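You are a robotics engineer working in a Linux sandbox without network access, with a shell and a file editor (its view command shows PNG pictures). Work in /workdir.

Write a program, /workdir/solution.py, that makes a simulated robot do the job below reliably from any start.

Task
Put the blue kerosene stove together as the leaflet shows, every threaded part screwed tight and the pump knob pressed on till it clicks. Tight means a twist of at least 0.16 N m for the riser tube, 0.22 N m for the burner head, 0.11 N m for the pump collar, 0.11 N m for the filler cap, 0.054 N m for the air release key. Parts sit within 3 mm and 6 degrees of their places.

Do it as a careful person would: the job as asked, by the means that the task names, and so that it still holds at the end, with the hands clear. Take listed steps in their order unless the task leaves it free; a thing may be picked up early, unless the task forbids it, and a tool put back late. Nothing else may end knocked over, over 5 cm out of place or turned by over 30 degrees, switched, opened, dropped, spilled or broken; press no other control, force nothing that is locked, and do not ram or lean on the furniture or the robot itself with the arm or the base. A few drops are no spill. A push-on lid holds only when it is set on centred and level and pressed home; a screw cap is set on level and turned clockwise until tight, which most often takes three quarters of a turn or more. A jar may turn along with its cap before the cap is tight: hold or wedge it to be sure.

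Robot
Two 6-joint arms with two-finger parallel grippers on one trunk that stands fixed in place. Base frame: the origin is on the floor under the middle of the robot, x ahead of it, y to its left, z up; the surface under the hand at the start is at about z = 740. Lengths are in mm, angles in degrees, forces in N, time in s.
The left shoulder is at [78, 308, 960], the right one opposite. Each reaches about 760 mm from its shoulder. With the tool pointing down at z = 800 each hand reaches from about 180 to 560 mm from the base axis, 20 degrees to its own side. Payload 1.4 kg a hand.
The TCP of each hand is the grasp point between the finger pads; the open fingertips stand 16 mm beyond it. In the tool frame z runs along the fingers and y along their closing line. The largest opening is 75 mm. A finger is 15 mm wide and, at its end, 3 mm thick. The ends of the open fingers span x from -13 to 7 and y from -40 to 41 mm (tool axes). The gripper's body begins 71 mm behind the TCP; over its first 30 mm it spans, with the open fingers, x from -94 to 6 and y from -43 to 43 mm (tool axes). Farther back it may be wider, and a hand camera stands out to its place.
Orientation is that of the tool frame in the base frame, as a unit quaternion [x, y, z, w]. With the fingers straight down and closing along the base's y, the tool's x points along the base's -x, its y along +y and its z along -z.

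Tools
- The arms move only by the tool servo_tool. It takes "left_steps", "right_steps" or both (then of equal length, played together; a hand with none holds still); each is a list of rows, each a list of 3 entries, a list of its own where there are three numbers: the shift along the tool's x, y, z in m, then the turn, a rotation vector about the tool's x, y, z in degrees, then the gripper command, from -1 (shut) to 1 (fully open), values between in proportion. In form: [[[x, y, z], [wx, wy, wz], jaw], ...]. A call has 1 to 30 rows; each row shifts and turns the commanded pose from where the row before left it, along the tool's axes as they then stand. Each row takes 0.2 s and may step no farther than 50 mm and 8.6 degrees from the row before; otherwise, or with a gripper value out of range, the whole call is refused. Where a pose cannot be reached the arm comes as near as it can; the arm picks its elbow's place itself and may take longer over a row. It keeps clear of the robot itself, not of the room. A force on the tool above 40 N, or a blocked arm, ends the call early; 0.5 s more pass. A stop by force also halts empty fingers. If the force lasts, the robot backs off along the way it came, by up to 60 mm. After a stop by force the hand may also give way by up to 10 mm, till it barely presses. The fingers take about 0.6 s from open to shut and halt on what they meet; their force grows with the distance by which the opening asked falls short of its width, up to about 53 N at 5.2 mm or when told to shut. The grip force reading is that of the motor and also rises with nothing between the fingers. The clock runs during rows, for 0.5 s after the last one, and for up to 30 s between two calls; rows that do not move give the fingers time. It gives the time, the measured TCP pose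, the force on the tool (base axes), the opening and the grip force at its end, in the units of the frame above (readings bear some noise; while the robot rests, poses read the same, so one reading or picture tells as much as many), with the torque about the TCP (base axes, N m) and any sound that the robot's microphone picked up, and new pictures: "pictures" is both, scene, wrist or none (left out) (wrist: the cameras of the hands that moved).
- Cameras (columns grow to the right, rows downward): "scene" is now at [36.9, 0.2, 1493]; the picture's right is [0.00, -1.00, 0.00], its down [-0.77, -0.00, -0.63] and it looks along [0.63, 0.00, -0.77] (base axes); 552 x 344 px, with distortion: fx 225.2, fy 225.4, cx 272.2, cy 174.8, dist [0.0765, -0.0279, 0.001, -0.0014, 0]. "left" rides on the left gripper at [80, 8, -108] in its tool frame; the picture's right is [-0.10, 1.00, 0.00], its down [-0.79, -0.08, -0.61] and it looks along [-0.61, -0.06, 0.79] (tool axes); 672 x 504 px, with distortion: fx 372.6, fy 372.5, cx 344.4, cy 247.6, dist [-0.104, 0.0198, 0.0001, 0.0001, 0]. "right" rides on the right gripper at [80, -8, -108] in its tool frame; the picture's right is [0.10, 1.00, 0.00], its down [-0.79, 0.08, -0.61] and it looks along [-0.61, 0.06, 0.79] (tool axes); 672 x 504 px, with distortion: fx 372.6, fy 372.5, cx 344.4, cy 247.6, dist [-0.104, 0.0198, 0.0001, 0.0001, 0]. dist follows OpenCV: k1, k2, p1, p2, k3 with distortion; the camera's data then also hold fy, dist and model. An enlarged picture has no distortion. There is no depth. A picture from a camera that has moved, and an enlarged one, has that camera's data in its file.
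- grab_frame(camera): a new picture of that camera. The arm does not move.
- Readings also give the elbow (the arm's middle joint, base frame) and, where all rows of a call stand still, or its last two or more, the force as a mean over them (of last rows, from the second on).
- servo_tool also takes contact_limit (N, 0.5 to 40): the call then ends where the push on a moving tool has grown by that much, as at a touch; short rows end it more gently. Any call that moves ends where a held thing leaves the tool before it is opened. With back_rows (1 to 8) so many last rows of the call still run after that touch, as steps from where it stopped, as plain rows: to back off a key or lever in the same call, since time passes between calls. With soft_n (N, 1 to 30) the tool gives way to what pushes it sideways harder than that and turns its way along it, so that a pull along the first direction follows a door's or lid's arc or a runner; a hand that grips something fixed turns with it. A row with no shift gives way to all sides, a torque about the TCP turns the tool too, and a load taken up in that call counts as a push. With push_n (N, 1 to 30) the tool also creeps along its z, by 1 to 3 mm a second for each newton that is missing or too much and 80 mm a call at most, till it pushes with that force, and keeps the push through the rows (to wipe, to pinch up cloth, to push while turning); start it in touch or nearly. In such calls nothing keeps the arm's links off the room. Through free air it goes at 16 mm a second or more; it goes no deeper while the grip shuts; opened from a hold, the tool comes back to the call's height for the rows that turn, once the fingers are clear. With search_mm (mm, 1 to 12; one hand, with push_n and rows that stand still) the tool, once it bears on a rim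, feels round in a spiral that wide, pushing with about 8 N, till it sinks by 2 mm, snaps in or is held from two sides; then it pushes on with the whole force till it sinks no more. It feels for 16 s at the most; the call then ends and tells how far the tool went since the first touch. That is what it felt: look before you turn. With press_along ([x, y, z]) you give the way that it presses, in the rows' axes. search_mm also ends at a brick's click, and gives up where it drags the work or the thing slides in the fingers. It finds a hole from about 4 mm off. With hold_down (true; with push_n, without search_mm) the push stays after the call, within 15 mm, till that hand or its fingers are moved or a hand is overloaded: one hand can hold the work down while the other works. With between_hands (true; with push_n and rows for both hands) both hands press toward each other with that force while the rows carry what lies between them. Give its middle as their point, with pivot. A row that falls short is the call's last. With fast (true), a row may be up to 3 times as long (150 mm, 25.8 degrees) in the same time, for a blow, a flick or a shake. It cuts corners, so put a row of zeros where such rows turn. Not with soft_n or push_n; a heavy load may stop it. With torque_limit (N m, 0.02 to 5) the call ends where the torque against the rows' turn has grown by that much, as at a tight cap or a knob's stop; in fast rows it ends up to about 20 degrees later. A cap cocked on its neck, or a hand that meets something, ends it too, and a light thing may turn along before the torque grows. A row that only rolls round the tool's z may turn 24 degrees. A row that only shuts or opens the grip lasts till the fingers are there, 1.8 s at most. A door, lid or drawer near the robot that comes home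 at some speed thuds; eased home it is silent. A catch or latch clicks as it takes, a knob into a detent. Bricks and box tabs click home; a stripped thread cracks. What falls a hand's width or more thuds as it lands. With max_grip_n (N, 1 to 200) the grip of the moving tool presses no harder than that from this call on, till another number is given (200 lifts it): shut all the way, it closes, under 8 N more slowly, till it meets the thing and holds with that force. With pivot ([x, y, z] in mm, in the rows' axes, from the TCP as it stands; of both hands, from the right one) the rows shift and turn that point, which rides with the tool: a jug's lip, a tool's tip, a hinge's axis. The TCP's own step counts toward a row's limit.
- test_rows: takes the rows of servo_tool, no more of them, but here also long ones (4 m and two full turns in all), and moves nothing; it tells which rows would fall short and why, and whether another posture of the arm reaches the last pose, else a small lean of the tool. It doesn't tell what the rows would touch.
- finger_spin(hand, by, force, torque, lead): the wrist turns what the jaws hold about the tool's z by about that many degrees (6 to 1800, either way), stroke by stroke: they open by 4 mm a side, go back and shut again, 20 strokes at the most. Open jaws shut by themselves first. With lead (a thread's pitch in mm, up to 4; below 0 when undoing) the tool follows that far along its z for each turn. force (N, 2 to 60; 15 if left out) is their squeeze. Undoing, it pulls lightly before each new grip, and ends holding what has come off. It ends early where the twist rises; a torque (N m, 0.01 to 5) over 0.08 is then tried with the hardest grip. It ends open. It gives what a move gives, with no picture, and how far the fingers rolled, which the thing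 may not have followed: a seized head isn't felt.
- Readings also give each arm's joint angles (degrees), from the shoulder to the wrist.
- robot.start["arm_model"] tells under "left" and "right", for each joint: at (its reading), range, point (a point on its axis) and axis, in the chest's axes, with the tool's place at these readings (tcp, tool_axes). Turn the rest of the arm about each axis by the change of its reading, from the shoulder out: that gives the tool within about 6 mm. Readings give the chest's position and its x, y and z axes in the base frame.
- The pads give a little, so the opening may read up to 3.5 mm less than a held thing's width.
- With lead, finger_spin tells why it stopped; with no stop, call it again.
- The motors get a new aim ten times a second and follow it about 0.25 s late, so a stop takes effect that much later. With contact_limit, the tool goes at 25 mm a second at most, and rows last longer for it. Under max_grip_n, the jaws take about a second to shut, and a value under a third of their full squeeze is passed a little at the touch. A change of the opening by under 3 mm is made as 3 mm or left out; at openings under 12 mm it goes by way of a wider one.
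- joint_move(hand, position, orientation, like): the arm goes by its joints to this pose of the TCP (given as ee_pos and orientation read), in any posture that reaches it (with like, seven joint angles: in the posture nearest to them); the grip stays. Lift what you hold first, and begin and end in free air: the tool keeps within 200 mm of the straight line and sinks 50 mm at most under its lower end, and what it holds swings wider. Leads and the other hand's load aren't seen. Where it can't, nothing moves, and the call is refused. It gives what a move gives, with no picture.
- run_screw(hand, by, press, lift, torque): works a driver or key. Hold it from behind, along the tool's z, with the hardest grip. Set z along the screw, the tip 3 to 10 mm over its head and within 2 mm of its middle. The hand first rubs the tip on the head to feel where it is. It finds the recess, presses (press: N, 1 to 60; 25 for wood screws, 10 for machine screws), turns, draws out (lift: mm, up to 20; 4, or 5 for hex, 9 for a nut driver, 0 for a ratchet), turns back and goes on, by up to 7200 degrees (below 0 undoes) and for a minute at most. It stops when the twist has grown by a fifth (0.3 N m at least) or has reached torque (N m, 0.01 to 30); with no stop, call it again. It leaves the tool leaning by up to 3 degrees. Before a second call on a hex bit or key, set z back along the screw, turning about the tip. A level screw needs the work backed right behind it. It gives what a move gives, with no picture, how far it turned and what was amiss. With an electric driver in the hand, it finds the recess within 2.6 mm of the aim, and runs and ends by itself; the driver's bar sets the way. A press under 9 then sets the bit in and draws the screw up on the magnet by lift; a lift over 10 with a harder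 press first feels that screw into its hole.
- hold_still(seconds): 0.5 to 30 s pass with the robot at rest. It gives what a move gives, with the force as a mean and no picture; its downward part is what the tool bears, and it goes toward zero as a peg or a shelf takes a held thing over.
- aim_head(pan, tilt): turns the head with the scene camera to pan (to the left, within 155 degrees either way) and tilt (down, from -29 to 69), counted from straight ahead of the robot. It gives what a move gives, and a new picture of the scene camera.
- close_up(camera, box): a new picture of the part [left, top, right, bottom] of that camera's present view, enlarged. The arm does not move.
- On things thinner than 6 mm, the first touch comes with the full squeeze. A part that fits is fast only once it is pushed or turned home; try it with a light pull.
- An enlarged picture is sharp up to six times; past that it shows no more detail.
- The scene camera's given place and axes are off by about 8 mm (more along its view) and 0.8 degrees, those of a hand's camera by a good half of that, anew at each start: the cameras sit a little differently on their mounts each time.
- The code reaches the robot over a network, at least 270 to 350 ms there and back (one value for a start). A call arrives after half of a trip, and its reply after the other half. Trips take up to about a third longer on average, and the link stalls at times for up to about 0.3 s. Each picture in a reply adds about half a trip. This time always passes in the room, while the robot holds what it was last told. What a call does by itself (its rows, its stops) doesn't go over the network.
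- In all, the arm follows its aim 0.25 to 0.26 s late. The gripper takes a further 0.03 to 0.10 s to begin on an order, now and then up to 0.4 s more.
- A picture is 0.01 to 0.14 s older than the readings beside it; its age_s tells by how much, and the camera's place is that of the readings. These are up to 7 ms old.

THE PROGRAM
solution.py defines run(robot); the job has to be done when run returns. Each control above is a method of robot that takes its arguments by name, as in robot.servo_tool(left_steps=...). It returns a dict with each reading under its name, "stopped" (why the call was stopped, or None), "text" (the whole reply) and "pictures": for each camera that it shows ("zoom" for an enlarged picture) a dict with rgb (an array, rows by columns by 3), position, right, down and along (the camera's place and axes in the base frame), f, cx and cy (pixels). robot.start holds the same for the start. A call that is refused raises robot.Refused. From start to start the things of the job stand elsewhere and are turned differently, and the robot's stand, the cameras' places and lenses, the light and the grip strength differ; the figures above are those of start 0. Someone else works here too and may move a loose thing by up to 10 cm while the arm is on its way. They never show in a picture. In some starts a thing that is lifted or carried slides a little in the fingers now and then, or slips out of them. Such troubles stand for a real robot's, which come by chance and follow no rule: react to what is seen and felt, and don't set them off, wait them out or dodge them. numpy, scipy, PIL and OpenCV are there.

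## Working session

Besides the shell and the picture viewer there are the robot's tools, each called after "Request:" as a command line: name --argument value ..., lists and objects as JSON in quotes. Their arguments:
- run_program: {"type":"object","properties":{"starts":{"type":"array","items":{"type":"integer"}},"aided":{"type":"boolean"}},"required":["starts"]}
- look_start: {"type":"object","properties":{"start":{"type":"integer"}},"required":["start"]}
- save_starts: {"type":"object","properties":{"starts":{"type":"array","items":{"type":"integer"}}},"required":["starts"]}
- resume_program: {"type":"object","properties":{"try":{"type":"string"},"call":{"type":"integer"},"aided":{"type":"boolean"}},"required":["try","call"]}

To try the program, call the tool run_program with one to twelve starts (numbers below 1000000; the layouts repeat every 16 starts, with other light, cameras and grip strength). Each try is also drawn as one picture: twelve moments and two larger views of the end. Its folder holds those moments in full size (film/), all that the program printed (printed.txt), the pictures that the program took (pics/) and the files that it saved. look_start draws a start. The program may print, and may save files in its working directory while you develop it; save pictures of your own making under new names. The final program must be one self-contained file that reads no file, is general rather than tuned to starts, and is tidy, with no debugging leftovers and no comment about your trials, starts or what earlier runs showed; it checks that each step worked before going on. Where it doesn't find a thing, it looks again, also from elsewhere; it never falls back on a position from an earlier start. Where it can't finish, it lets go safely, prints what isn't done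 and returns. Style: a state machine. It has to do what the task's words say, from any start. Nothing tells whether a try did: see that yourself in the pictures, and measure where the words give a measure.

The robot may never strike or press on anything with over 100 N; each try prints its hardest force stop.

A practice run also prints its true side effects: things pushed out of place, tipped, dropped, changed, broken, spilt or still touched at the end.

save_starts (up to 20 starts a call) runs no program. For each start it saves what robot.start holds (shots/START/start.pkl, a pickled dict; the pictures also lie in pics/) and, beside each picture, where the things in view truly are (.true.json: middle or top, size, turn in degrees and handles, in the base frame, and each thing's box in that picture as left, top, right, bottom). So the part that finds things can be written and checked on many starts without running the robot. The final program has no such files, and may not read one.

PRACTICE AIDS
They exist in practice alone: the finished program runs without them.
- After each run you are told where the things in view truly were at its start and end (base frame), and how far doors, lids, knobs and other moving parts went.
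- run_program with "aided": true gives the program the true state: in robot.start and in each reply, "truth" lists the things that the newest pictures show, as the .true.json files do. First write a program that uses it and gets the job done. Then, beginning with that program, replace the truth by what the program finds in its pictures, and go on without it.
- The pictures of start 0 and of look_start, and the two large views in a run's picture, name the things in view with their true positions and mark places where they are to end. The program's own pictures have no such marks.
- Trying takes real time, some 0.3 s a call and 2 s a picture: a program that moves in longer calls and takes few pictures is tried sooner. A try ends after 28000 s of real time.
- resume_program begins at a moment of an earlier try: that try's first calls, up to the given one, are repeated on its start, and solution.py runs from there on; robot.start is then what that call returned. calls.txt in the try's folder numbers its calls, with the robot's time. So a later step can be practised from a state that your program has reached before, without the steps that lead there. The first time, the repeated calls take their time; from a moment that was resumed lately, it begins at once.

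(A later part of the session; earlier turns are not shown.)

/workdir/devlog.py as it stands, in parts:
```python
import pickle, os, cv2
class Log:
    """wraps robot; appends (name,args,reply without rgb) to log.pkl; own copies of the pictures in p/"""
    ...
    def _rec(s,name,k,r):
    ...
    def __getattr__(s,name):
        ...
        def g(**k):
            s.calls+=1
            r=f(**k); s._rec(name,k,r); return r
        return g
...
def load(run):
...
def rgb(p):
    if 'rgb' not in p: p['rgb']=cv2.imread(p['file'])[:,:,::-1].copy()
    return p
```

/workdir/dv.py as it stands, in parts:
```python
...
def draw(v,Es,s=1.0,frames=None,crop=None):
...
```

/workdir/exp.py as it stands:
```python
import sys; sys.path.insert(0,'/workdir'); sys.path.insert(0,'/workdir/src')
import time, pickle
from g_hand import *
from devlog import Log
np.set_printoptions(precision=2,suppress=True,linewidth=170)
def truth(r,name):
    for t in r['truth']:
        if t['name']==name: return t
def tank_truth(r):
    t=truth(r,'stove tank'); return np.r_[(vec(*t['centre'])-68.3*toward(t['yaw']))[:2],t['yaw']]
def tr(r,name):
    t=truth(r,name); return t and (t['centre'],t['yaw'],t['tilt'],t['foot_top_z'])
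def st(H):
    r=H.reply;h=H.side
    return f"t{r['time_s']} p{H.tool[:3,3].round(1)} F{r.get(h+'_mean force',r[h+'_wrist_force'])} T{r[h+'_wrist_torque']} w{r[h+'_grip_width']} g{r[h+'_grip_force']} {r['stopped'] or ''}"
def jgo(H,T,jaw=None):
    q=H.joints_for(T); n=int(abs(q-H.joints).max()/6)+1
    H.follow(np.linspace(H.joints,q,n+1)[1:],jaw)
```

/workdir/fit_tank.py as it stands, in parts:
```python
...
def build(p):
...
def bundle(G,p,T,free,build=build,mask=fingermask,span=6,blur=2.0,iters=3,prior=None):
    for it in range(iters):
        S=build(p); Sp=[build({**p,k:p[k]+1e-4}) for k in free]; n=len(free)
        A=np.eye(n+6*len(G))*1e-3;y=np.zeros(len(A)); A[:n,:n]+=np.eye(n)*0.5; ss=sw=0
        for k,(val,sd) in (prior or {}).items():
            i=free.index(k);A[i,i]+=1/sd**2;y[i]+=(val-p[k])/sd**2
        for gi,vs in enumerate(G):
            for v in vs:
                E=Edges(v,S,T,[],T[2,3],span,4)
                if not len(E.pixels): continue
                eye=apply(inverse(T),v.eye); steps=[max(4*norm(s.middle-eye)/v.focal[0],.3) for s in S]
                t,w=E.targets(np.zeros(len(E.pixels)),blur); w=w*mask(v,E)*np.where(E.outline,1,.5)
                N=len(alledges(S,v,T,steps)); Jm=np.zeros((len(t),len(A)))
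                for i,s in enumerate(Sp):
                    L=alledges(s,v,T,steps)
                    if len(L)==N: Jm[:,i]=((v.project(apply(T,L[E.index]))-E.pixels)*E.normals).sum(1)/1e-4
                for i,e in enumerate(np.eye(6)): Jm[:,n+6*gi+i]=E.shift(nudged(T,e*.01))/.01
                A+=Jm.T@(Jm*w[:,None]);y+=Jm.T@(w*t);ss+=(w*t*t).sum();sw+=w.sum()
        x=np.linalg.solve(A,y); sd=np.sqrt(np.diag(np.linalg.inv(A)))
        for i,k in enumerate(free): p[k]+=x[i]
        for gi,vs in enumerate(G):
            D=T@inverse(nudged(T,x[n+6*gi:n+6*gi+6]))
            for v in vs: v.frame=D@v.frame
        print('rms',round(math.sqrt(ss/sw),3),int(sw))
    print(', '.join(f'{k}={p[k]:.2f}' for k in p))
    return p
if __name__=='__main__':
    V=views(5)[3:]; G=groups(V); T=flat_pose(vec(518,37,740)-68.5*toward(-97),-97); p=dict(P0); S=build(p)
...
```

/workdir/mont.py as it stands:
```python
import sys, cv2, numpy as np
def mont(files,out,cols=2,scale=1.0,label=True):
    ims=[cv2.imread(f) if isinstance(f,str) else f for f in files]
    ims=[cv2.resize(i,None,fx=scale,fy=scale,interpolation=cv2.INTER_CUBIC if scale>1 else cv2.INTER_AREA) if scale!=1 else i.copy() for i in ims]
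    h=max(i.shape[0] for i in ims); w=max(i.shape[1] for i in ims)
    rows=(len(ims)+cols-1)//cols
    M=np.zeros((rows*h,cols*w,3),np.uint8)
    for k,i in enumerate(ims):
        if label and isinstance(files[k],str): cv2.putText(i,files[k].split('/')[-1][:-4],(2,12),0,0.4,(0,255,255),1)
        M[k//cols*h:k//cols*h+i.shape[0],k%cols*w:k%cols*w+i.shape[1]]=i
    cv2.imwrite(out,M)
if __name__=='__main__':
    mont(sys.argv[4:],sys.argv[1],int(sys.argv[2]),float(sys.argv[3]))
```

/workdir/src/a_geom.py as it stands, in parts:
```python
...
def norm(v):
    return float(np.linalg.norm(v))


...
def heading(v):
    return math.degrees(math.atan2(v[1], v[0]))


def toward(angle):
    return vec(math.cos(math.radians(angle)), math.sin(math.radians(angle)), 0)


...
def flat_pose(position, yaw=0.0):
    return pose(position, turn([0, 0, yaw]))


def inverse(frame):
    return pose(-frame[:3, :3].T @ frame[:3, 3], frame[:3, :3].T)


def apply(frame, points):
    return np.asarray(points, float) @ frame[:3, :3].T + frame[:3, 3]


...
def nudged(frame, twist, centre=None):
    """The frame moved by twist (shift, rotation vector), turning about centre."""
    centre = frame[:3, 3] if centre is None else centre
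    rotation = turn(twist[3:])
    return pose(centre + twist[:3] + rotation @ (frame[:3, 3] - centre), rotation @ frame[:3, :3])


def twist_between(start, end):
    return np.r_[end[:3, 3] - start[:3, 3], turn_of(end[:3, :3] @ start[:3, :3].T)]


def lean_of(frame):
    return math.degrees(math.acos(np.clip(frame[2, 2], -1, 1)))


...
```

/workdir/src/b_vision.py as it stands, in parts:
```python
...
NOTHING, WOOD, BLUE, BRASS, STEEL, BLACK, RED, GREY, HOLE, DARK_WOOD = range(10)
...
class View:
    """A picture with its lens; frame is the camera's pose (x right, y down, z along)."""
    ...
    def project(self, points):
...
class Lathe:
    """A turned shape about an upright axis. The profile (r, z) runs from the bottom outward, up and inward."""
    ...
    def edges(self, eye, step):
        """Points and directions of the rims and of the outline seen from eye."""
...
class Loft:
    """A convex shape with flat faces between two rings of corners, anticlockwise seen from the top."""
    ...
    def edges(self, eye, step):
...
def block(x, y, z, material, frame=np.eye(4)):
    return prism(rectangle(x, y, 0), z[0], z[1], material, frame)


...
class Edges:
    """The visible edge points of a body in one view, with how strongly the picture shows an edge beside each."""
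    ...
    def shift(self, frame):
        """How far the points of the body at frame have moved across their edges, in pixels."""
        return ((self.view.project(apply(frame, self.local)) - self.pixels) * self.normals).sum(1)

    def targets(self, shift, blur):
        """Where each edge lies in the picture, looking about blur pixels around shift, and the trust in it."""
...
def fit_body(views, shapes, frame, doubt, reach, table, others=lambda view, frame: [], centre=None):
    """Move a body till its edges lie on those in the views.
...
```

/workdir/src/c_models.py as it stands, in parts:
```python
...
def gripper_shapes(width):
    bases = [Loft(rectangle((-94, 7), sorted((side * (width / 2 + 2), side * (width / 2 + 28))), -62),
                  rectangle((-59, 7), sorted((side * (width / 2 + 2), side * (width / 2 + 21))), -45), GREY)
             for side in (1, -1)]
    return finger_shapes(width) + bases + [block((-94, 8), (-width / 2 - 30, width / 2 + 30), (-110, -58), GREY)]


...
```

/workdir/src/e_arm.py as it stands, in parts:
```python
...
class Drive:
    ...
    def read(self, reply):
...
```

View /workdir/runs/012_start0/film.png

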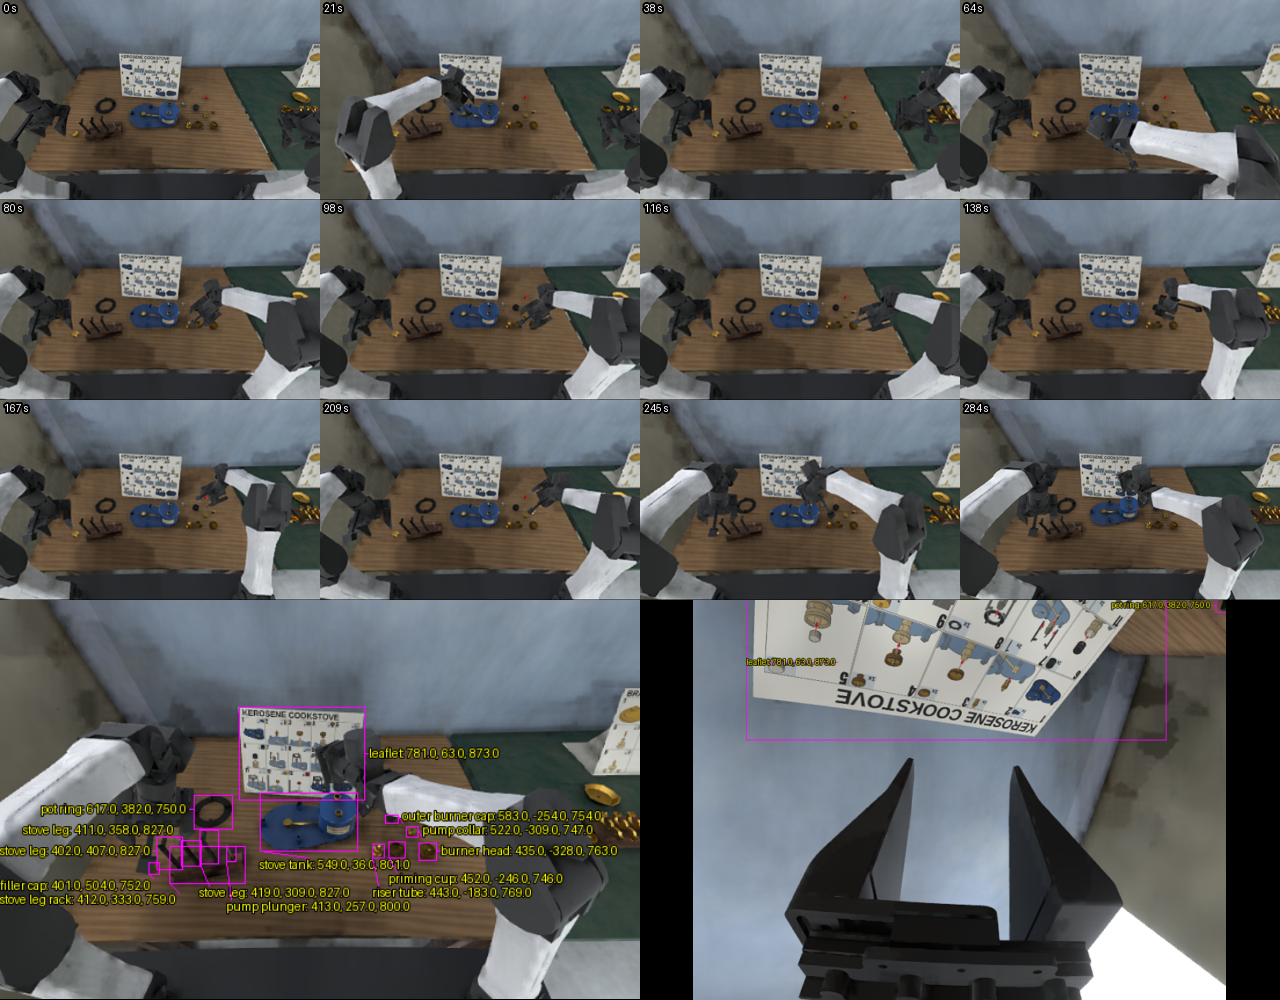

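```bash
cd /workdir
python3 - <<'EOF'
s=open('/workdir/devlog.py').read()
s=s.replace("import pickle, os, cv2","import pickle, os, cv2, time")
s=s.replace("r=f(**k); s._rec(name,k,r); return r","t=time.time(); r=f(**k); r['real']=time.time()-t; s._rec(name,k,r); return r")
open('/workdir/devlog.py','w').write(s)
EOF
cat > solution.py <<'EOF'
import sys; sys.path.insert(0,'/workdir')
from exp import *
def run(robot):
    robot=Log(robot); t0=time.time(); out=[round(t0%10000)]
    Z=[[0,0,0],[0,0,0],1]
    for f,k in(('servo_tool',dict(right_steps=[Z])),('servo_tool',dict(right_steps=[Z]*30)),('hold_still',dict(seconds=6)),('servo_tool',dict(right_steps=[[[0,0.002,0],[0,0,0],1]]*30)),('grab_frame',dict(camera='right')),('close_up',dict(camera='right',box=[200,100,536,352])),('close_up',dict(camera='right',box=[200,100,334,200])),('grab_frame',dict(camera='scene')),('close_up',dict(camera='scene',box=[200,100,310,168]))):
        r=getattr(robot,f)(**k); out.append((r.get('time_s'),round(r['real'],1)))
    print(out,round(time.time()%10000))
EOF
```

```text
(no output)
```

Request:
run_program --starts '[0,16,32,48]'

```text
start 0: the program ran to its end; ended at 24 s after 9 calls; force stops 0; side effects: none; picture: runs/013_start0/film.png
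truly, at the start (base frame, mm): stove tank middle [518.0, 37.0, 801.0], turned -97.0 degrees; priming cup middle [452.0, -246.0, 746.0], turned -87.0 degrees; inner burner cap middle [618.0, -169.0, 749.0], turned -102.0 degrees; outer burner cap middle [583.0, -254.0, 754.0], turned -79.0 degrees; stove leg middle [402.0, 407.0, 827.0], turned -170.0 degrees; stove leg middle [411.0, 358.0, 827.0], turned -170.0 degrees; stove leg middle [419.0, 309.0, 827.0], turned -170.0 degrees; pot ring middle [617.0, 382.0, 750.0], turned -77.0 degrees; pump plunger middle [413.0, 257.0, 800.0], turned -80.0 degrees; riser tube middle [443.0, -183.0, 769.0], turned -75.0 degrees; burner head middle [435.0, -328.0, 763.0], turned -77.0 degrees; pump collar middle [522.0, -309.0, 747.0], turned -69.0 degrees; pump knob middle [679.0, -345.0, 751.0], turned -121.0 degrees; filler cap middle [401.0, 504.0, 752.0], turned -72.0 degrees; air release key middle [548.0, -362.0, 751.0], turned -83.0 degrees; stove leg rack middle [412.0, 333.0, 759.0], turned -80.0 degrees
truly, at the end (base frame, mm): stove tank middle [518.0, 37.0, 801.0], turned -97.0 degrees; priming cup middle [452.0, -246.0, 746.0], turned -87.0 degrees; inner burner cap middle [618.0, -169.0, 749.0], turned -102.0 degrees; outer burner cap middle [583.0, -254.0, 754.0], turned -79.0 degrees; stove leg middle [402.0, 407.0, 827.0], turned -170.0 degrees; stove leg middle [411.0, 358.0, 827.0], turned -170.0 degrees; stove leg middle [419.0, 309.0, 827.0], turned -170.0 degrees; pot ring middle [617.0, 382.0, 750.0], turned -77.0 degrees; pump plunger middle [413.0, 257.0, 800.0], turned -80.0 degrees; riser tube middle [443.0, -183.0, 769.0], turned -75.0 degrees; burner head middle [435.0, -328.0, 763.0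], turned -77.0 degrees; pump collar middle [522.0, -309.0, 747.0], turned -69.0 degrees; pump knob middle [679.0, -345.0, 751.0], turned -121.0 degrees; filler cap middle [401.0, 504.0, 752.0], turned -72.0 degrees; air release key middle [548.0, -362.0, 751.0], turned -83.0 degrees; stove leg rack middle [412.0, 333.0, 759.0], turned -80.0 degrees
[6971, (1.0, 2.3), (7.9, 13.2), (14.7, 13.1), (21.6, 13.9), (None, 2.5), (None, 2.0), (None, 2.2), (None, 1.9), (None, 1.8)] 7024

start 16: the program ran to its end; ended at 25 s after 9 calls; force stops 0; side effects: none; picture: runs/013_start16/film.png
truly, at the start (base frame, mm): stove tank middle [518.0, 37.0, 801.0], turned -97.0 degrees; priming cup middle [452.0, -246.0, 746.0], turned -87.0 degrees; inner burner cap middle [618.0, -169.0, 749.0], turned -102.0 degrees; outer burner cap middle [583.0, -254.0, 754.0], turned -79.0 degrees; stove leg middle [402.0, 407.0, 827.0], turned -170.0 degrees; stove leg middle [411.0, 358.0, 827.0], turned -170.0 degrees; stove leg middle [419.0, 309.0, 827.0], turned -170.0 degrees; pot ring middle [617.0, 382.0, 750.0], turned -77.0 degrees; pump plunger middle [413.0, 257.0, 800.0], turned -80.0 degrees; riser tube middle [443.0, -183.0, 769.0], turned -75.0 degrees; burner head middle [435.0, -328.0, 763.0], turned -77.0 degrees; pump collar middle [522.0, -309.0, 747.0], turned -69.0 degrees; pump knob middle [679.0, -345.0, 751.0], turned -121.0 degrees; filler cap middle [401.0, 504.0, 752.0], turned -72.0 degrees; air release key middle [548.0, -362.0, 751.0], turned -83.0 degrees; stove leg rack middle [412.0, 333.0, 759.0], turned -80.0 degrees
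truly, at the end (base frame, mm): stove tank middle [518.0, 37.0, 801.0], turned -97.0 degrees; priming cup middle [452.0, -246.0, 746.0], turned -87.0 degrees; inner burner cap middle [618.0, -169.0, 749.0], turned -102.0 degrees; outer burner cap middle [583.0, -254.0, 754.0], turned -79.0 degrees; stove leg middle [402.0, 407.0, 827.0], turned -170.0 degrees; stove leg middle [411.0, 358.0, 827.0], turned -170.0 degrees; stove leg middle [419.0, 309.0, 827.0], turned -170.0 degrees; pot ring middle [617.0, 382.0, 750.0], turned -77.0 degrees; pump plunger middle [413.0, 257.0, 800.0], turned -80.0 degrees; riser tube middle [443.0, -183.0, 769.0], turned -75.0 degrees; burner head middle [435.0, -328.0, 763.0], turned -77.0 degrees; pump collar middle [522.0, -309.0, 747.0], turned -69.0 degrees; pump knob middle [679.0, -345.0, 751.0], turned -121.0 degrees; filler cap middle [401.0, 504.0, 752.0], turned -72.0 degrees; air release key middle [548.0, -362.0, 751.0], turned -83.0 degrees; stove leg rack middle [412.0, 333.0, 759.0], turned -80.0 degrees
[6976, (1.1, 2.4), (8.0, 13.4), (14.8, 12.4), (21.7, 13.6), (None, 2.7), (None, 2.2), (None, 2.1), (None, 2.1), (None, 2.0)] 7029

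start 32: the program ran to its end; ended at 25 s after 9 calls; force stops 0; side effects: none; picture: runs/013_start32/film.png
truly, at the start (base frame, mm): stove tank middle [518.0, 37.0, 801.0], turned -97.0 degrees; priming cup middle [452.0, -246.0, 746.0], turned -87.0 degrees; inner burner cap middle [618.0, -169.0, 749.0], turned -102.0 degrees; outer burner cap middle [583.0, -254.0, 754.0], turned -79.0 degrees; stove leg middle [402.0, 407.0, 827.0], turned -170.0 degrees; stove leg middle [411.0, 358.0, 827.0], turned -170.0 degrees; stove leg middle [419.0, 309.0, 827.0], turned -170.0 degrees; pot ring middle [617.0, 382.0, 750.0], turned -77.0 degrees; pump plunger middle [413.0, 257.0, 800.0], turned -80.0 degrees; riser tube middle [443.0, -183.0, 769.0], turned -75.0 degrees; burner head middle [435.0, -328.0, 763.0], turned -77.0 degrees; pump collar middle [522.0, -309.0, 747.0], turned -69.0 degrees; pump knob middle [679.0, -345.0, 751.0], turned -121.0 degrees; filler cap middle [401.0, 504.0, 752.0], turned -72.0 degrees; air release key middle [548.0, -362.0, 751.0], turned -83.0 degrees; stove leg rack middle [412.0, 333.0, 759.0], turned -80.0 degrees
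truly, at the end (base frame, mm): stove tank middle [518.0, 37.0, 801.0], turned -97.0 degrees; priming cup middle [452.0, -246.0, 746.0], turned -87.0 degrees; inner burner cap middle [618.0, -169.0, 749.0], turned -102.0 degrees; outer burner cap middle [583.0, -254.0, 754.0], turned -79.0 degrees; stove leg middle [402.0, 407.0, 827.0], turned -170.0 degrees; stove leg middle [411.0, 358.0, 827.0], turned -170.0 degrees; stove leg middle [419.0, 309.0, 827.0], turned -170.0 degrees; pot ring middle [617.0, 382.0, 750.0], turned -77.0 degrees; pump plunger middle [413.0, 257.0, 800.0], turned -80.0 degrees; riser tube middle [443.0, -183.0, 769.0], turned -75.0 degrees; burner head middle [435.0, -328.0, 763.0], turned -77.0 degrees; pump collar middle [522.0, -309.0, 747.0], turned -69.0 degrees; pump knob middle [679.0, -345.0, 751.0], turned -121.0 degrees; filler cap middle [401.0, 504.0, 752.0], turned -72.0 degrees; air release key middle [548.0, -362.0, 751.0], turned -83.0 degrees; stove leg rack middle [412.0, 333.0, 759.0], turned -80.0 degrees
[6976, (1.0, 2.4), (7.9, 12.5), (14.8, 12.9), (21.7, 14.3), (None, 2.9), (None, 2.4), (None, 2.3), (None, 1.8), (None, 1.7)] 7030

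start 48: the program ran to its end; ended at 24 s after 9 calls; force stops 0; side effects: none; picture: runs/013_start48/film.png
truly, at the start (base frame, mm): stove tank middle [518.0, 37.0, 801.0], turned -97.0 degrees; priming cup middle [452.0, -246.0, 746.0], turned -87.0 degrees; inner burner cap middle [618.0, -169.0, 749.0], turned -102.0 degrees; outer burner cap middle [583.0, -254.0, 754.0], turned -79.0 degrees; stove leg middle [402.0, 407.0, 827.0], turned -170.0 degrees; stove leg middle [411.0, 358.0, 827.0], turned -170.0 degrees; stove leg middle [419.0, 309.0, 827.0], turned -170.0 degrees; pot ring middle [617.0, 382.0, 750.0], turned -77.0 degrees; pump plunger middle [413.0, 257.0, 800.0], turned -80.0 degrees; riser tube middle [443.0, -183.0, 769.0], turned -75.0 degrees; burner head middle [435.0, -328.0, 763.0], turned -77.0 degrees; pump collar middle [522.0, -309.0, 747.0], turned -69.0 degrees; pump knob middle [679.0, -345.0, 751.0], turned -121.0 degrees; filler cap middle [401.0, 504.0, 752.0], turned -72.0 degrees; air release key middle [548.0, -362.0, 751.0], turned -83.0 degrees; stove leg rack middle [412.0, 333.0, 759.0], turned -80.0 degrees
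truly, at the end (base frame, mm): stove tank middle [518.0, 37.0, 801.0], turned -97.0 degrees; priming cup middle [452.0, -246.0, 746.0], turned -87.0 degrees; inner burner cap middle [618.0, -169.0, 749.0], turned -102.0 degrees; outer burner cap middle [583.0, -254.0, 754.0], turned -79.0 degrees; stove leg middle [402.0, 407.0, 827.0], turned -170.0 degrees; stove leg middle [411.0, 358.0, 827.0], turned -170.0 degrees; stove leg middle [419.0, 309.0, 827.0], turned -170.0 degrees; pot ring middle [617.0, 382.0, 750.0], turned -77.0 degrees; pump plunger middle [413.0, 257.0, 800.0], turned -80.0 degrees; riser tube middle [443.0, -183.0, 769.0], turned -75.0 degrees; burner head middle [435.0, -328.0, 763.0], turned -77.0 degrees; pump collar middle [522.0, -309.0, 747.0], turned -69.0 degrees; pump knob middle [679.0, -345.0, 751.0], turned -121.0 degrees; filler cap middle [401.0, 504.0, 752.0], turned -72.0 degrees; air release key middle [548.0, -362.0, 751.0], turned -83.0 degrees; stove leg rack middle [412.0, 333.0, 759.0], turned -80.0 degrees
[6976, (1.0, 2.1), (7.8, 12.9), (14.7, 12.7), (21.5, 13.5), (None, 2.6), (None, 2.2), (None, 2.1), (None, 1.8), (None, 1.7)] 7028
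```

```bash
uptime
```

```text
 11:24:03 up  1:44,  0 users,  load average: 0.00, 0.00, 0.00
```

```bash
cd /workdir
cat runs/007_start0/solution.py; cut -c1-200 runs/007_start0/printed.txt | tail -22; python3 - <<'EOF'
from dv import *
L=load(12); fs=[];last=None
for n,k,r in L:
    if r.get('pictures'): last=list(r['pictures'].values())[0]['file']
    if n=='note:part': fs.append((k['name'],last))
print([(a,b[-10:]) for a,b in fs])
ims=[cv2.imread(f)[60:440,140:520] for n,f in fs if n in('riser tube','priming cup','burner head','pump collar','air release key')]
mont(ims,'v/a.png',5,0.85)
EOF
```

```text
import sys; sys.path.insert(0,'/workdir')
from exp import *
def run(robot):
    robot=Log(robot)
    L=Hand(robot,'left');R=Hand(robot,'right')
    for H in(L,R): H.M=mount_of(robot.start,H.h)
    T=tank_truth(robot.start)
    G=T@SOCKETS[2]; Rg=tool_axes(heading(G[:3,0])+180)
    L.go(pose([380,120,1000],Rg),0)
    goal=pose(G[:3,3]+[0,0,60],Rg); L.go(goal,0,hold=2)
    for dz in(60,25,25):
        goal=pose(G[:3,3]+[0,0,dz],Rg)
        true,f,_=see_tank(L,T); print(twist_between(tcp(L.last,'left'),true),twist_between(true,goal),f.support)
        L.go(nudged(L.cmd,twist_between(true,goal)),hold=2)
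    true,f,_=see_tank(L,T); goal=pose(G[:3,3]+[0,0,-4],Rg)
    L.go(nudged(L.cmd,twist_between(true,goal)),hold=2); print(st(L))
    true,f,_=see_tank(L,T); print(twist_between(true,goal))
    L.go(L.cmd,-1,hold=6); print(st(L))
    for i in range(6):
        L.go(shifted(L.cmd,[-36,-3,0]),mm=8,pictures='scene'); print(st(L), truth(L.last,'stove tank')['centre'],truth(L.last,'stove tank')['yaw'])
    for i in range(4):
        L.go(shifted(L.cmd,[0,0,5]),hold=3,pictures='scene'); print(st(L), truth(L.last,'stove tank'))
    L.go(shifted(L.cmd,[0,0,-20]),mm=4,hold=3);print(st(L))
    L.go(L.cmd,0,hold=4); L.go(shifted(L.cmd,[0,0,120]),hold=2,pictures='both'); print(truth(L.last,'stove tank'))
left mount [-1.05 -1.36 -6.23  0.16  0.05 -0.13] 0.4500272235288404
right mount [ 0.11 -2.37 -2.73 -0.01 -0.04  0.05] 0.43931600347646077
[ 0.62 -1.6   2.18 -0.68 -2.01  2.65] [ 5.17 -7.13 -9.38  0.18  1.08 -2.39] 0.7864733966605301
[ 1.47 -2.    1.8  -0.66 -2.24  2.87] [-11.28   5.77 -36.8    0.95   2.91  -1.55] 0.7848504732575936
[ 1.36 -1.66  1.94 -0.58 -1.79  2.81] [-0.66  0.03 -5.54 -0.72 -0.95  0.26] 0.805525399604575
t14.8 p[455.7, 74.6, 783.8] F[1.74, -0.24, 2.62] T[0.11, 0.06, 0.02] w38.0 g0.0 
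[-1.67  1.43 -6.56  0.44  1.07  0.31]
t17.9 p[454.8, 76.0, 782.3] F[4.23, -1.34, 4.81] T[0.36, 0.1, 0.14] w14.8 g52.8 
t19.9 p[451.6, 75.8, 781.1] F[14.4, -2.1, 5.6] T[0.66, 0.57, -0.13] w15.6 g53.1  [518.0, 37.0, 801.0] -97.0
t22.2 p[443.3, 75.3, 779.2] F[16.1, -0.5, 4.1] T[0.6, 0.41, -0.05] w16.0 g53.1  [515.0, 39.0, 801.0] -95.0
t24.5 p[427.6, 72.8, 777.2] F[16.3, 0.4, -0.7] T[0.69, 0.3, 0.3] w16.7 g53.0  [504.0, 42.0, 801.0] -92.0
t26.8 p[398.5, 68.6, 774.3] F[17.6, -0.5, -0.7] T[0.83, 0.45, 0.53] w17.1 g53.2  [480.0, 43.0, 801.0] -88.0
t29.0 p[356.9, 62.7, 773.2] F[17.7, 0.5, 0.5] T[0.89, 0.44, 0.57] w17.5 g52.5  [442.0, 41.0, 801.0] -85.0
t31.3 p[318.0, 53.3, 771.9] F[17.3, 0.5, -0.1] T[0.72, 0.46, 0.16] w17.1 g53.1  [411.0, 43.0, 801.0] -79.0
t33.2 p[304.3, 47.7, 773.7] F[14.29, 0.68, -1.43] T[0.09, -0.09, 0.39] w16.7 g53.1  {'name': 'stove tank', 'centre': [399.0, 42.0, 801.0], 'size': [325.0, 188.0, 122.0], 'yaw': -75.0, 'tilt': 0, 'foot
t35.0 p[298.6, 44.8, 775.2] F[12.88, -0.06, -3.8] T[-0.12, -0.18, 0.41] w16.7 g52.7  {'name': 'stove tank', 'centre': [394.0, 42.0, 801.0], 'size': [325.0, 188.0, 122.0], 'yaw': -74.0, 'tilt': 0, 'foo
t36.9 p[291.1, 42.0, 776.4] F[12.37, -1.18, -5.76] T[-0.2, -0.16, 0.37] w16.7 g52.7  {'name': 'stove tank', 'centre': [387.0, 41.0, 801.0], 'size': [325.0, 188.0, 122.0], 'yaw': -72.0, 'tilt': 0, 'foo
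t38.8 p[286.9, 40.0, 777.5] F[11.49, -2.87, -8.68] T[-0.27, -0.11, 0.38] w16.7 g53.3  {'name': 'stove tank', 'centre': [383.0, 41.0, 801.0], 'size': [325.0, 188.0, 122.0], 'yaw': -71.0, 'tilt': 0, 'fo
t41.7 p[285.6, 39.2, 777.7] F[10.17, -0.98, 4.34] T[0.21, 0.15, 0.44] w16.3 g52.9 
{'name': 'stove tank', 'centre': [382.0, 41.0, 801.0], 'size': [325.0, 188.0, 122.0], 'yaw': -70.0, 'tilt': 0, 'foot_top_z': [740.0, 862.0]}
[('riser tube', '017_rz.png'), ('riser tube', '018_rz.png'), ('riser tube', '019_rz.png'), ('priming cup', '020_rz.png'), ('priming cup', '021_rz.png'), ('priming cup', '022_rz.png'), ('burner head', '023_rz.png'), ('burner head', '024_rz.png'), ('burner head', '025_rz.png'), ('pump collar', '026_rz.png'), ('pump collar', '027_rz.png'), ('pump collar', '028_rz.png'), ('air release key', '029_rz.png'), ('air release key', '030_rz.png'), ('air release key', '031_rz.png'), ('outer burner cap', '032_rz.png'), ('outer burner cap', '033_rz.png'), ('outer burner cap', '034_rz.png'), ('inner burner cap', '035_rz.png'), ('inner burner cap', '036_rz.png'), ('inner burner cap', '037_rz.png'), ('pump knob', '038_rz.png'), ('pump knob', '039_rz.png'), ('pump knob', '040_rz.png'), ('pump plunger', '041_lz.png'), ('pump plunger', '042_lz.png'), ('pump plunger', '043_lz.png'), ('stove leg', '044_lz.png'), ('stove leg', '045_lz.png'), ('stove leg', '046_lz.png')]
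```

View /workdir/v/a.png

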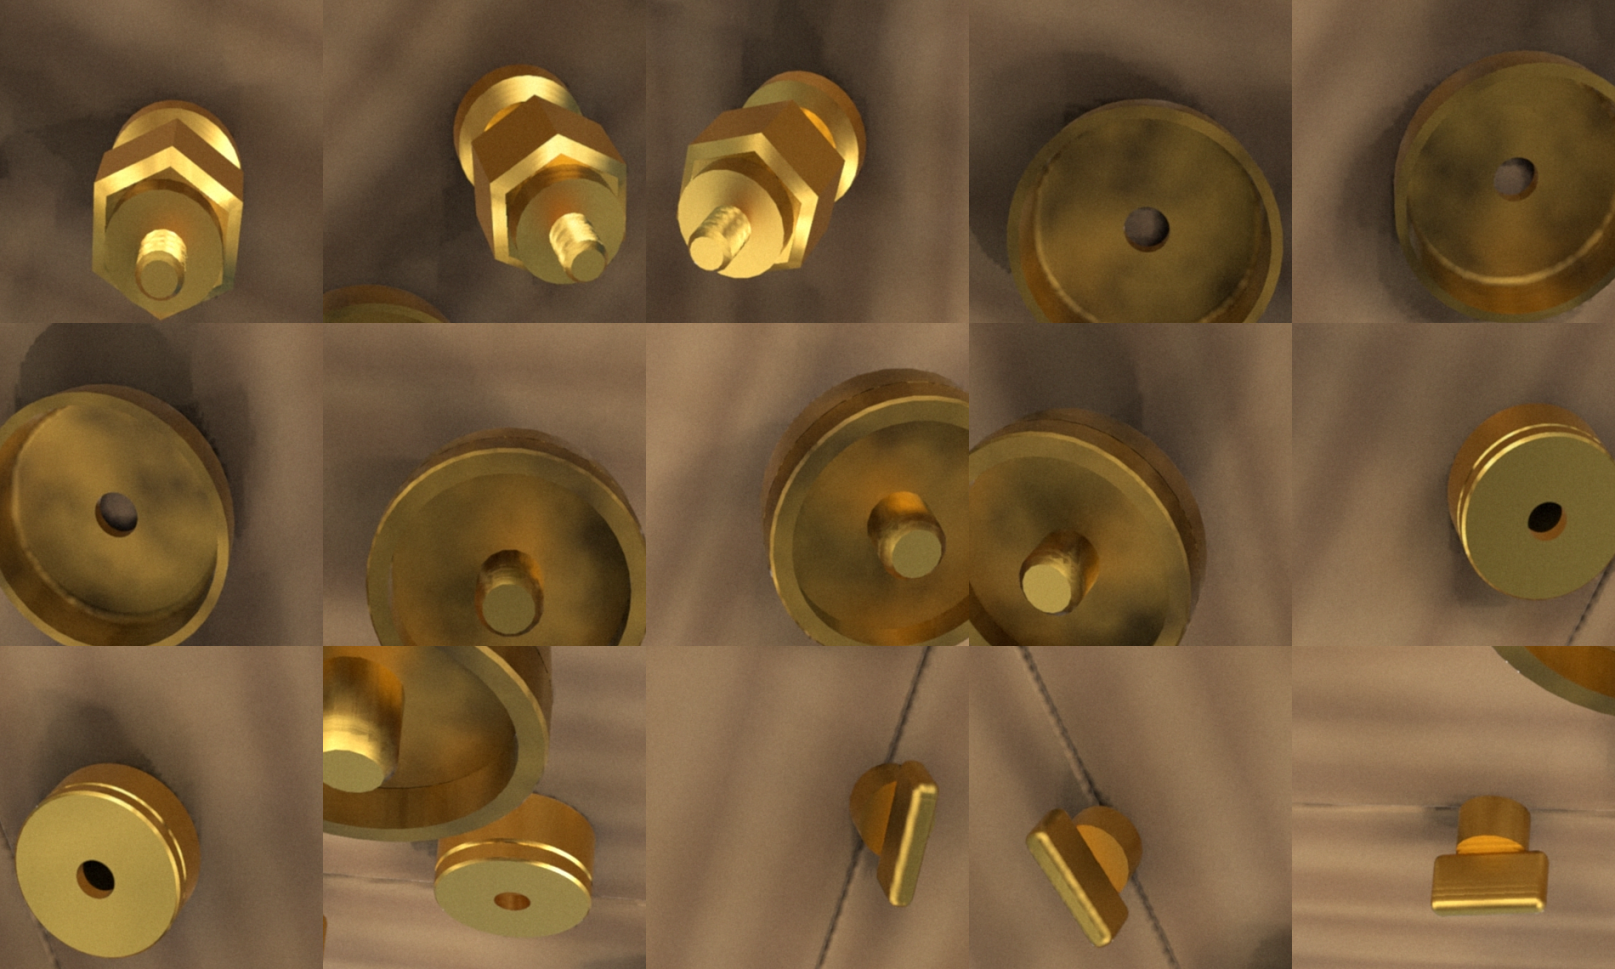

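```bash
cd /workdir && python3 - <<'EOF'
from dv import *
d='runs/012_start0/p/'
ims=[cv2.imread(d+f'{i:03d}_rz.png')[60:440,140:520] for i in range(32,41)]
ims=[cv2.resize(i,(300,300)) for i in ims]
a=np.hstack(ims[:5]); b=np.hstack(ims[5:]+[ims[0]*0])
c=[cv2.resize(cv2.convertScaleAbs(cv2.imread(d+f'{i:03d}_lz.png'),alpha=1.5),(500,375)) for i in range(41,47)]
cv2.imwrite('v/a.png',np.vstack([a,b,np.hstack(c[:3]),np.hstack(c[3:])]))
EOF
ls runs/012_start0/p | tail -12
```

```text
038_rz.png
039_rz.png
040_rz.png
041_lz.png
042_lz.png
043_lz.png
044_lz.png
045_lz.png
046_lz.png
047_r.png
048_r.png
049_r.png
```

View /workdir/v/a.png

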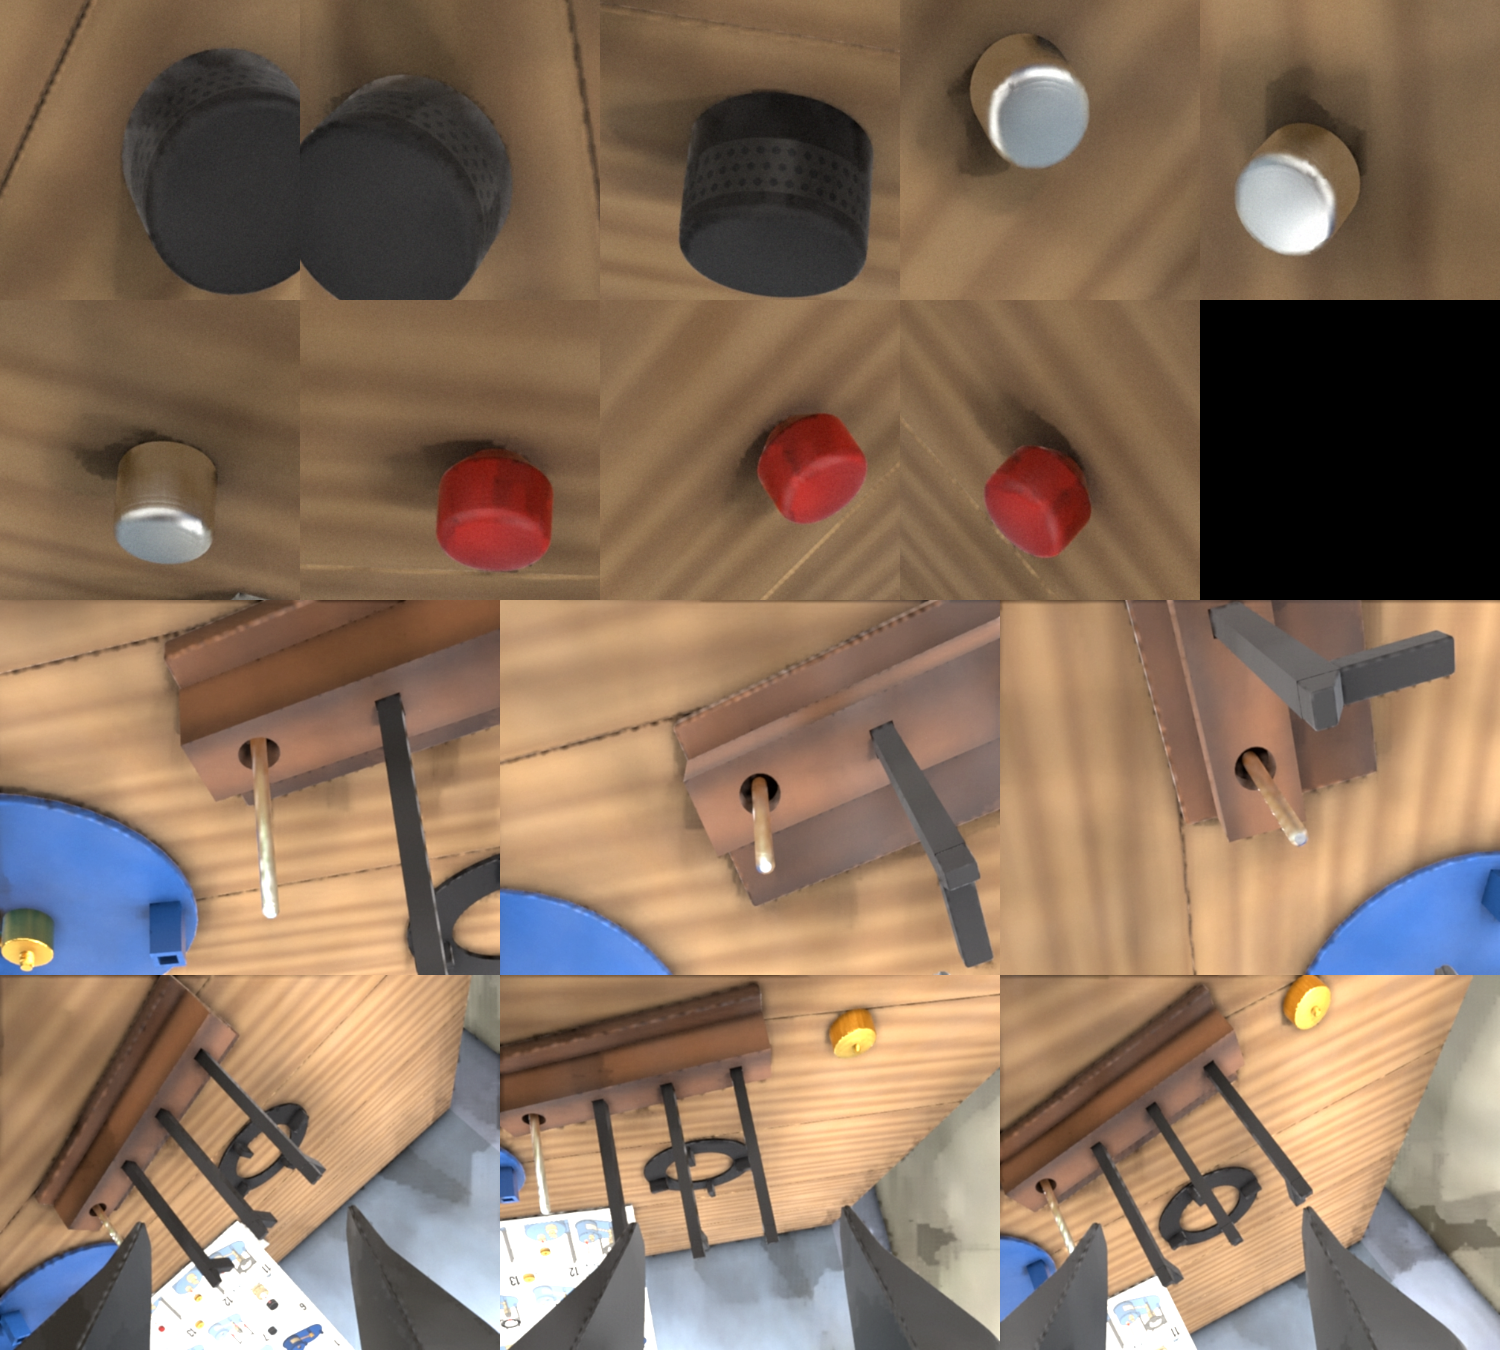

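```bash
cd /workdir && cat > fit_part.py <<'EOF'
from dv import *
from c_models import *
def part_views(run,name):
    out=[];last=None
    for n,k,r in load(run):
        if r.get('pictures'): last=list(r['pictures'].values())[0]
        if n=='note:part' and k['name']==name:
            v=View(rgb(last)); v.frame=k['frame']; v.others=[(gripper_shapes(k['width']),k['tool'])]; v.k=k; out.append(v)
    return out
def alledges(S,v,T,steps):
    eye=apply(inverse(T),v.eye)
    return np.concatenate([s.edges(eye,st)[0] for s,st in zip(S,steps)])
def bundle(V,build,p,free,sched=((14,6),(10,4),(8,3),(6,2),(6,2),(6,1.5)),sd=(2,2,.7,.15,.15,20),table=740):
    "each view has v.T (pose of the part)"
    for v in V:
        if not hasattr(v,'T0'): v.T0=v.T.copy()
    for span,blur in sched:
        S=build(p); Sp=[build({**p,k:p[k]+1e-4}) for k in free]; n=len(free)
        A=np.zeros((n+6*len(V),)*2);y=np.zeros(len(A)); A[:n,:n]+=np.eye(n)*2; ss=sw=0
        for gi,v in enumerate(V):
            T=v.T; W=1/np.array(getattr(v,'sd',sd))**2*10; sl=slice(n+6*gi,n+6*gi+6); A[sl,sl]+=np.diag(W); y[sl]-=W*twist_between(v.T0,T)
            E=Edges(v,S,T,v.others,table,span,4)
            if not len(E.pixels): continue
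            eye=apply(inverse(T),v.eye); steps=[max(4*norm(s.middle-eye)/v.focal[0],.3) for s in S]
            t,w=E.targets(np.zeros(len(E.pixels)),blur); w=w*np.where(E.outline,1,.5)
            N=len(alledges(S,v,T,steps)); Jm=np.zeros((len(t),len(A)))
            for i,s in enumerate(Sp):
                L=alledges(s,v,T,steps)
                if len(L)==N: Jm[:,i]=((v.project(apply(T,L[E.index]))-E.pixels)*E.normals).sum(1)/1e-4
            for i,e in enumerate(np.eye(6)): Jm[:,n+6*gi+i]=E.shift(nudged(T,e*.01))/.01
            A+=Jm.T@(Jm*w[:,None]);y+=Jm.T@(w*t);ss+=(w*t*t).sum();sw+=w.sum()
        x=np.linalg.solve(A,y)
        for i,k in enumerate(free): p[k]+=x[i]
        for gi,v in enumerate(V): v.T=nudged(v.T,x[n+6*gi:n+6*gi+6])
    print('rms',round(math.sqrt(ss/sw),2),int(sw),', '.join(f'{k}={p[k]:.2f}' for k in p))
    for v in V: print('   ',v.T[:3,3],round(heading(v.T[:3,0]),1),round(lean_of(v.T),1))
    return p
def show(V,S,size=330,table=740):
    out=[]
    for v in V:
        im=draw(v,[Edges(v,S,v.T,v.others,table,6)],1.5,crop=15); f=size/max(im.shape[:2]); out.append(cv2.resize(im,None,fx=f,fy=f,interpolation=cv2.INTER_AREA))
    return out
def ns(p): return type('o',(),p)
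def hexa(r,z): return [r/math.cos(math.pi/6)*toward(a)+UP*z for a in range(30,390,60)]
M={}
M['riser tube']=(dict(rf=13,zf=8,rn=9,zn=13,h=12.5,zh0=18,zh1=37,h2=10.8,zh2=40,rc=10,zc=45,rs=3.4,zs=56.5,rt=2.7,top=57),
  lambda g:[Lathe([(g.rf,0),(g.rf,g.zf),(g.rn,g.zn),(g.rn,g.zh0)],BRASS,rims=[0,1]),Loft(hexa(g.h,g.zh0),hexa(g.h,g.zh1),BRASS),Loft(hexa(g.h,g.zh1),hexa(g.h2,g.zh2),BRASS,False),Lathe([(g.rc,g.zh2),(g.rc,g.zc),(g.rs,g.zc),(g.rs,g.zs),(g.rt,g.top),(0,g.top)],BRASS,rims=[1,2,4])],['top'],-75)
M['priming cup']=(dict(rb=22,r=24.8,zb=3,top=13,ri=22.7,rh=4,zf=2),lambda g:[Lathe([(g.rh,0),(g.rb,0),(g.r,g.zb),(g.r,g.top),(g.ri,g.top),(g.ri,g.zf),(g.rh,g.zf),(g.rh,0)],BRASS,rims=[0,2,3,4,6])],['top','rb','zf'],0)
M['burner head']=(dict(rf=12,rb=23,zb=22,r=25,zr=32,top=38,ri=21.5,zi=30,rp=5,zp=45,rt=3.8,H=46),lambda g:[Lathe([(g.rf,0),(g.rf,g.zb),(g.rb,g.zb),(g.rb,g.zr),(g.r,g.zr),(g.r,g.top),(g.ri,g.top),(g.ri,g.zi),(g.rp,g.zi),(g.rp,g.zp),(g.rt,g.H),(0,g.H)],BRASS,rims=[2,4,5,6,8,10])],['H','rf','zp'],0)
M['pump collar']=(dict(r=16,top=15,rt=15.3,zc=14.3,rh=3.3),lambda g:[Lathe([(g.r,0),(g.r,g.zc),(g.rt,g.top),(g.rh,g.top),(g.rh,5)],BRASS,rims=[0,2,3])],['top','zc'],0)
M['air release key']=(dict(r=7.5,zh=9,w=12,t=2.3,top=22,z0=9),lambda g:[Lathe([(g.r,0),(g.r,g.zh),(0,g.zh)],BRASS),block((-g.w,g.w),(-g.t,g.t),(g.z0,g.top),BRASS)],['top'],-83)
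M['outer burner cap']=(dict(r=20.5,zc=26,rt=19,top=28),lambda g:[Lathe([(g.r,0),(g.r,g.zc),(g.rt,g.top),(0,g.top)],BLACK,rims=[0,1,2])],['top'],0)
M['inner burner cap']=(dict(r=11,zc=16.5,rt=9.5,top=18),lambda g:[Lathe([(g.r,0),(g.r,g.zc),(g.rt,g.top),(0,g.top)],STEEL,rims=[0,1,2])],['top'],0)
M['pump knob']=(dict(rb=9,r=13,zb=5,zc=20,rt=11.5,top=22),lambda g:[Lathe([(g.rb,0),(g.r,g.zb),(g.r,g.zc),(g.rt,g.top),(0,g.top)],RED,rims=[0,1,2,3])],['top'],0)
if __name__=='__main__':
    import sys
    I=[]
    for name in (M if len(sys.argv)<2 else [n for n in M if any(a in n for a in sys.argv[1:])]):
        p,b,fixed,yaw=M[name]; build=lambda p:b(ns(p)); V=part_views(12,name)
        if name=='pump collar': V=V[:2]
        for v in V:
            T=flat_pose(np.r_[v.k['P'][:2]+[8.5,4],740],yaw)
            v.T=fit_body([v],build(p),T,[6,6,.1,.01,.01,5 if yaw else .01],8,740,lambda v,f:v.others).frame
        print(name); bundle(V,build,p,[k for k in p if k not in fixed]); I+=show(V,build(p),270)
    mont(I,'v/a.png',6)
EOF
time python3 fit_part.py
```

```text
riser tube
rms 0.48 1070 rf=13.32, zf=6.10, rn=9.00, zn=13.00, h=12.69, zh0=18.79, zh1=36.95, h2=10.41, zh2=39.06, rc=10.11, zc=45.26, rs=3.90, zs=56.50, rt=3.02, top=57.00
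    [ 454.9  -179.44  741.28] -75.1 0.1
    [ 454.37 -179.43  740.06] -74.6 0.2
    [ 454.66 -178.14  739.82] -75.2 0.1
priming cup
rms 0.72 782 rb=22.00, r=25.09, zb=6.87, top=13.00, ri=23.02, rh=4.11, zf=2.00
    [ 463.2  -242.4   740.75] -0.3 0.0
    [ 463.67 -242.84  739.75] -0.2 0.1
    [ 464.33 -241.58  739.68] 0.3 0.0
burner head
rms 0.59 994 rf=12.00, rb=25.16, zb=33.58, r=25.17, zr=33.61, top=40.30, ri=21.38, zi=32.67, rp=5.56, zp=45.00, rt=4.52, H=46.00
    [ 446.64 -324.14  741.08] -0.3 0.0
    [ 448.09 -324.71  739.73] 0.1 0.0
    [ 448.77 -323.32  739.37] 0.1 0.0
pump collar
rms 0.56 358 r=15.99, top=15.00, rt=16.14, zc=14.30, rh=3.65
    [ 536.44 -305.45  740.01] 0.0 0.0
    [ 536.69 -303.6   739.84] 0.0 0.0
air release key
rms 0.66 380 r=7.41, zh=9.53, w=11.56, t=2.09, top=22.00, z0=10.34
    [ 564.24 -359.02  739.92] -81.3 0.0
    [ 562.69 -356.9   739.73] -83.3 0.1
    [ 564.51 -357.88  739.68] -81.7 0.0
outer burner cap
rms 0.64 645 r=20.71, zc=25.29, rt=19.39, top=28.00
    [ 598.96 -249.58  740.24] -0.1 0.0
    [ 597.79 -247.23  739.95] -0.0 0.0
    [ 599.46 -248.44  739.23] 0.1 0.0
inner burner cap
rms 0.71 178 r=10.50, zc=16.35, rt=10.22, top=18.00
    [ 625.42 -165.42  740.01] 0.0 0.0
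    [ 631.71 -161.58  740.  ] -0.0 0.0
    [ 634.69 -162.67  739.49] 0.0 0.0
pump knob
rms 0.56 382 rb=5.11, r=12.91, zb=7.74, zc=19.96, rt=11.29, top=22.00
    [ 695.67 -337.16  739.8 ] 0.0 0.0
    [ 696.91 -340.39  739.59] -0.1 0.0
    [ 697.29 -338.42  739.01] 0.0 0.0
real	0m4.812s
user	0m4.927s
sys	0m0.104s
```

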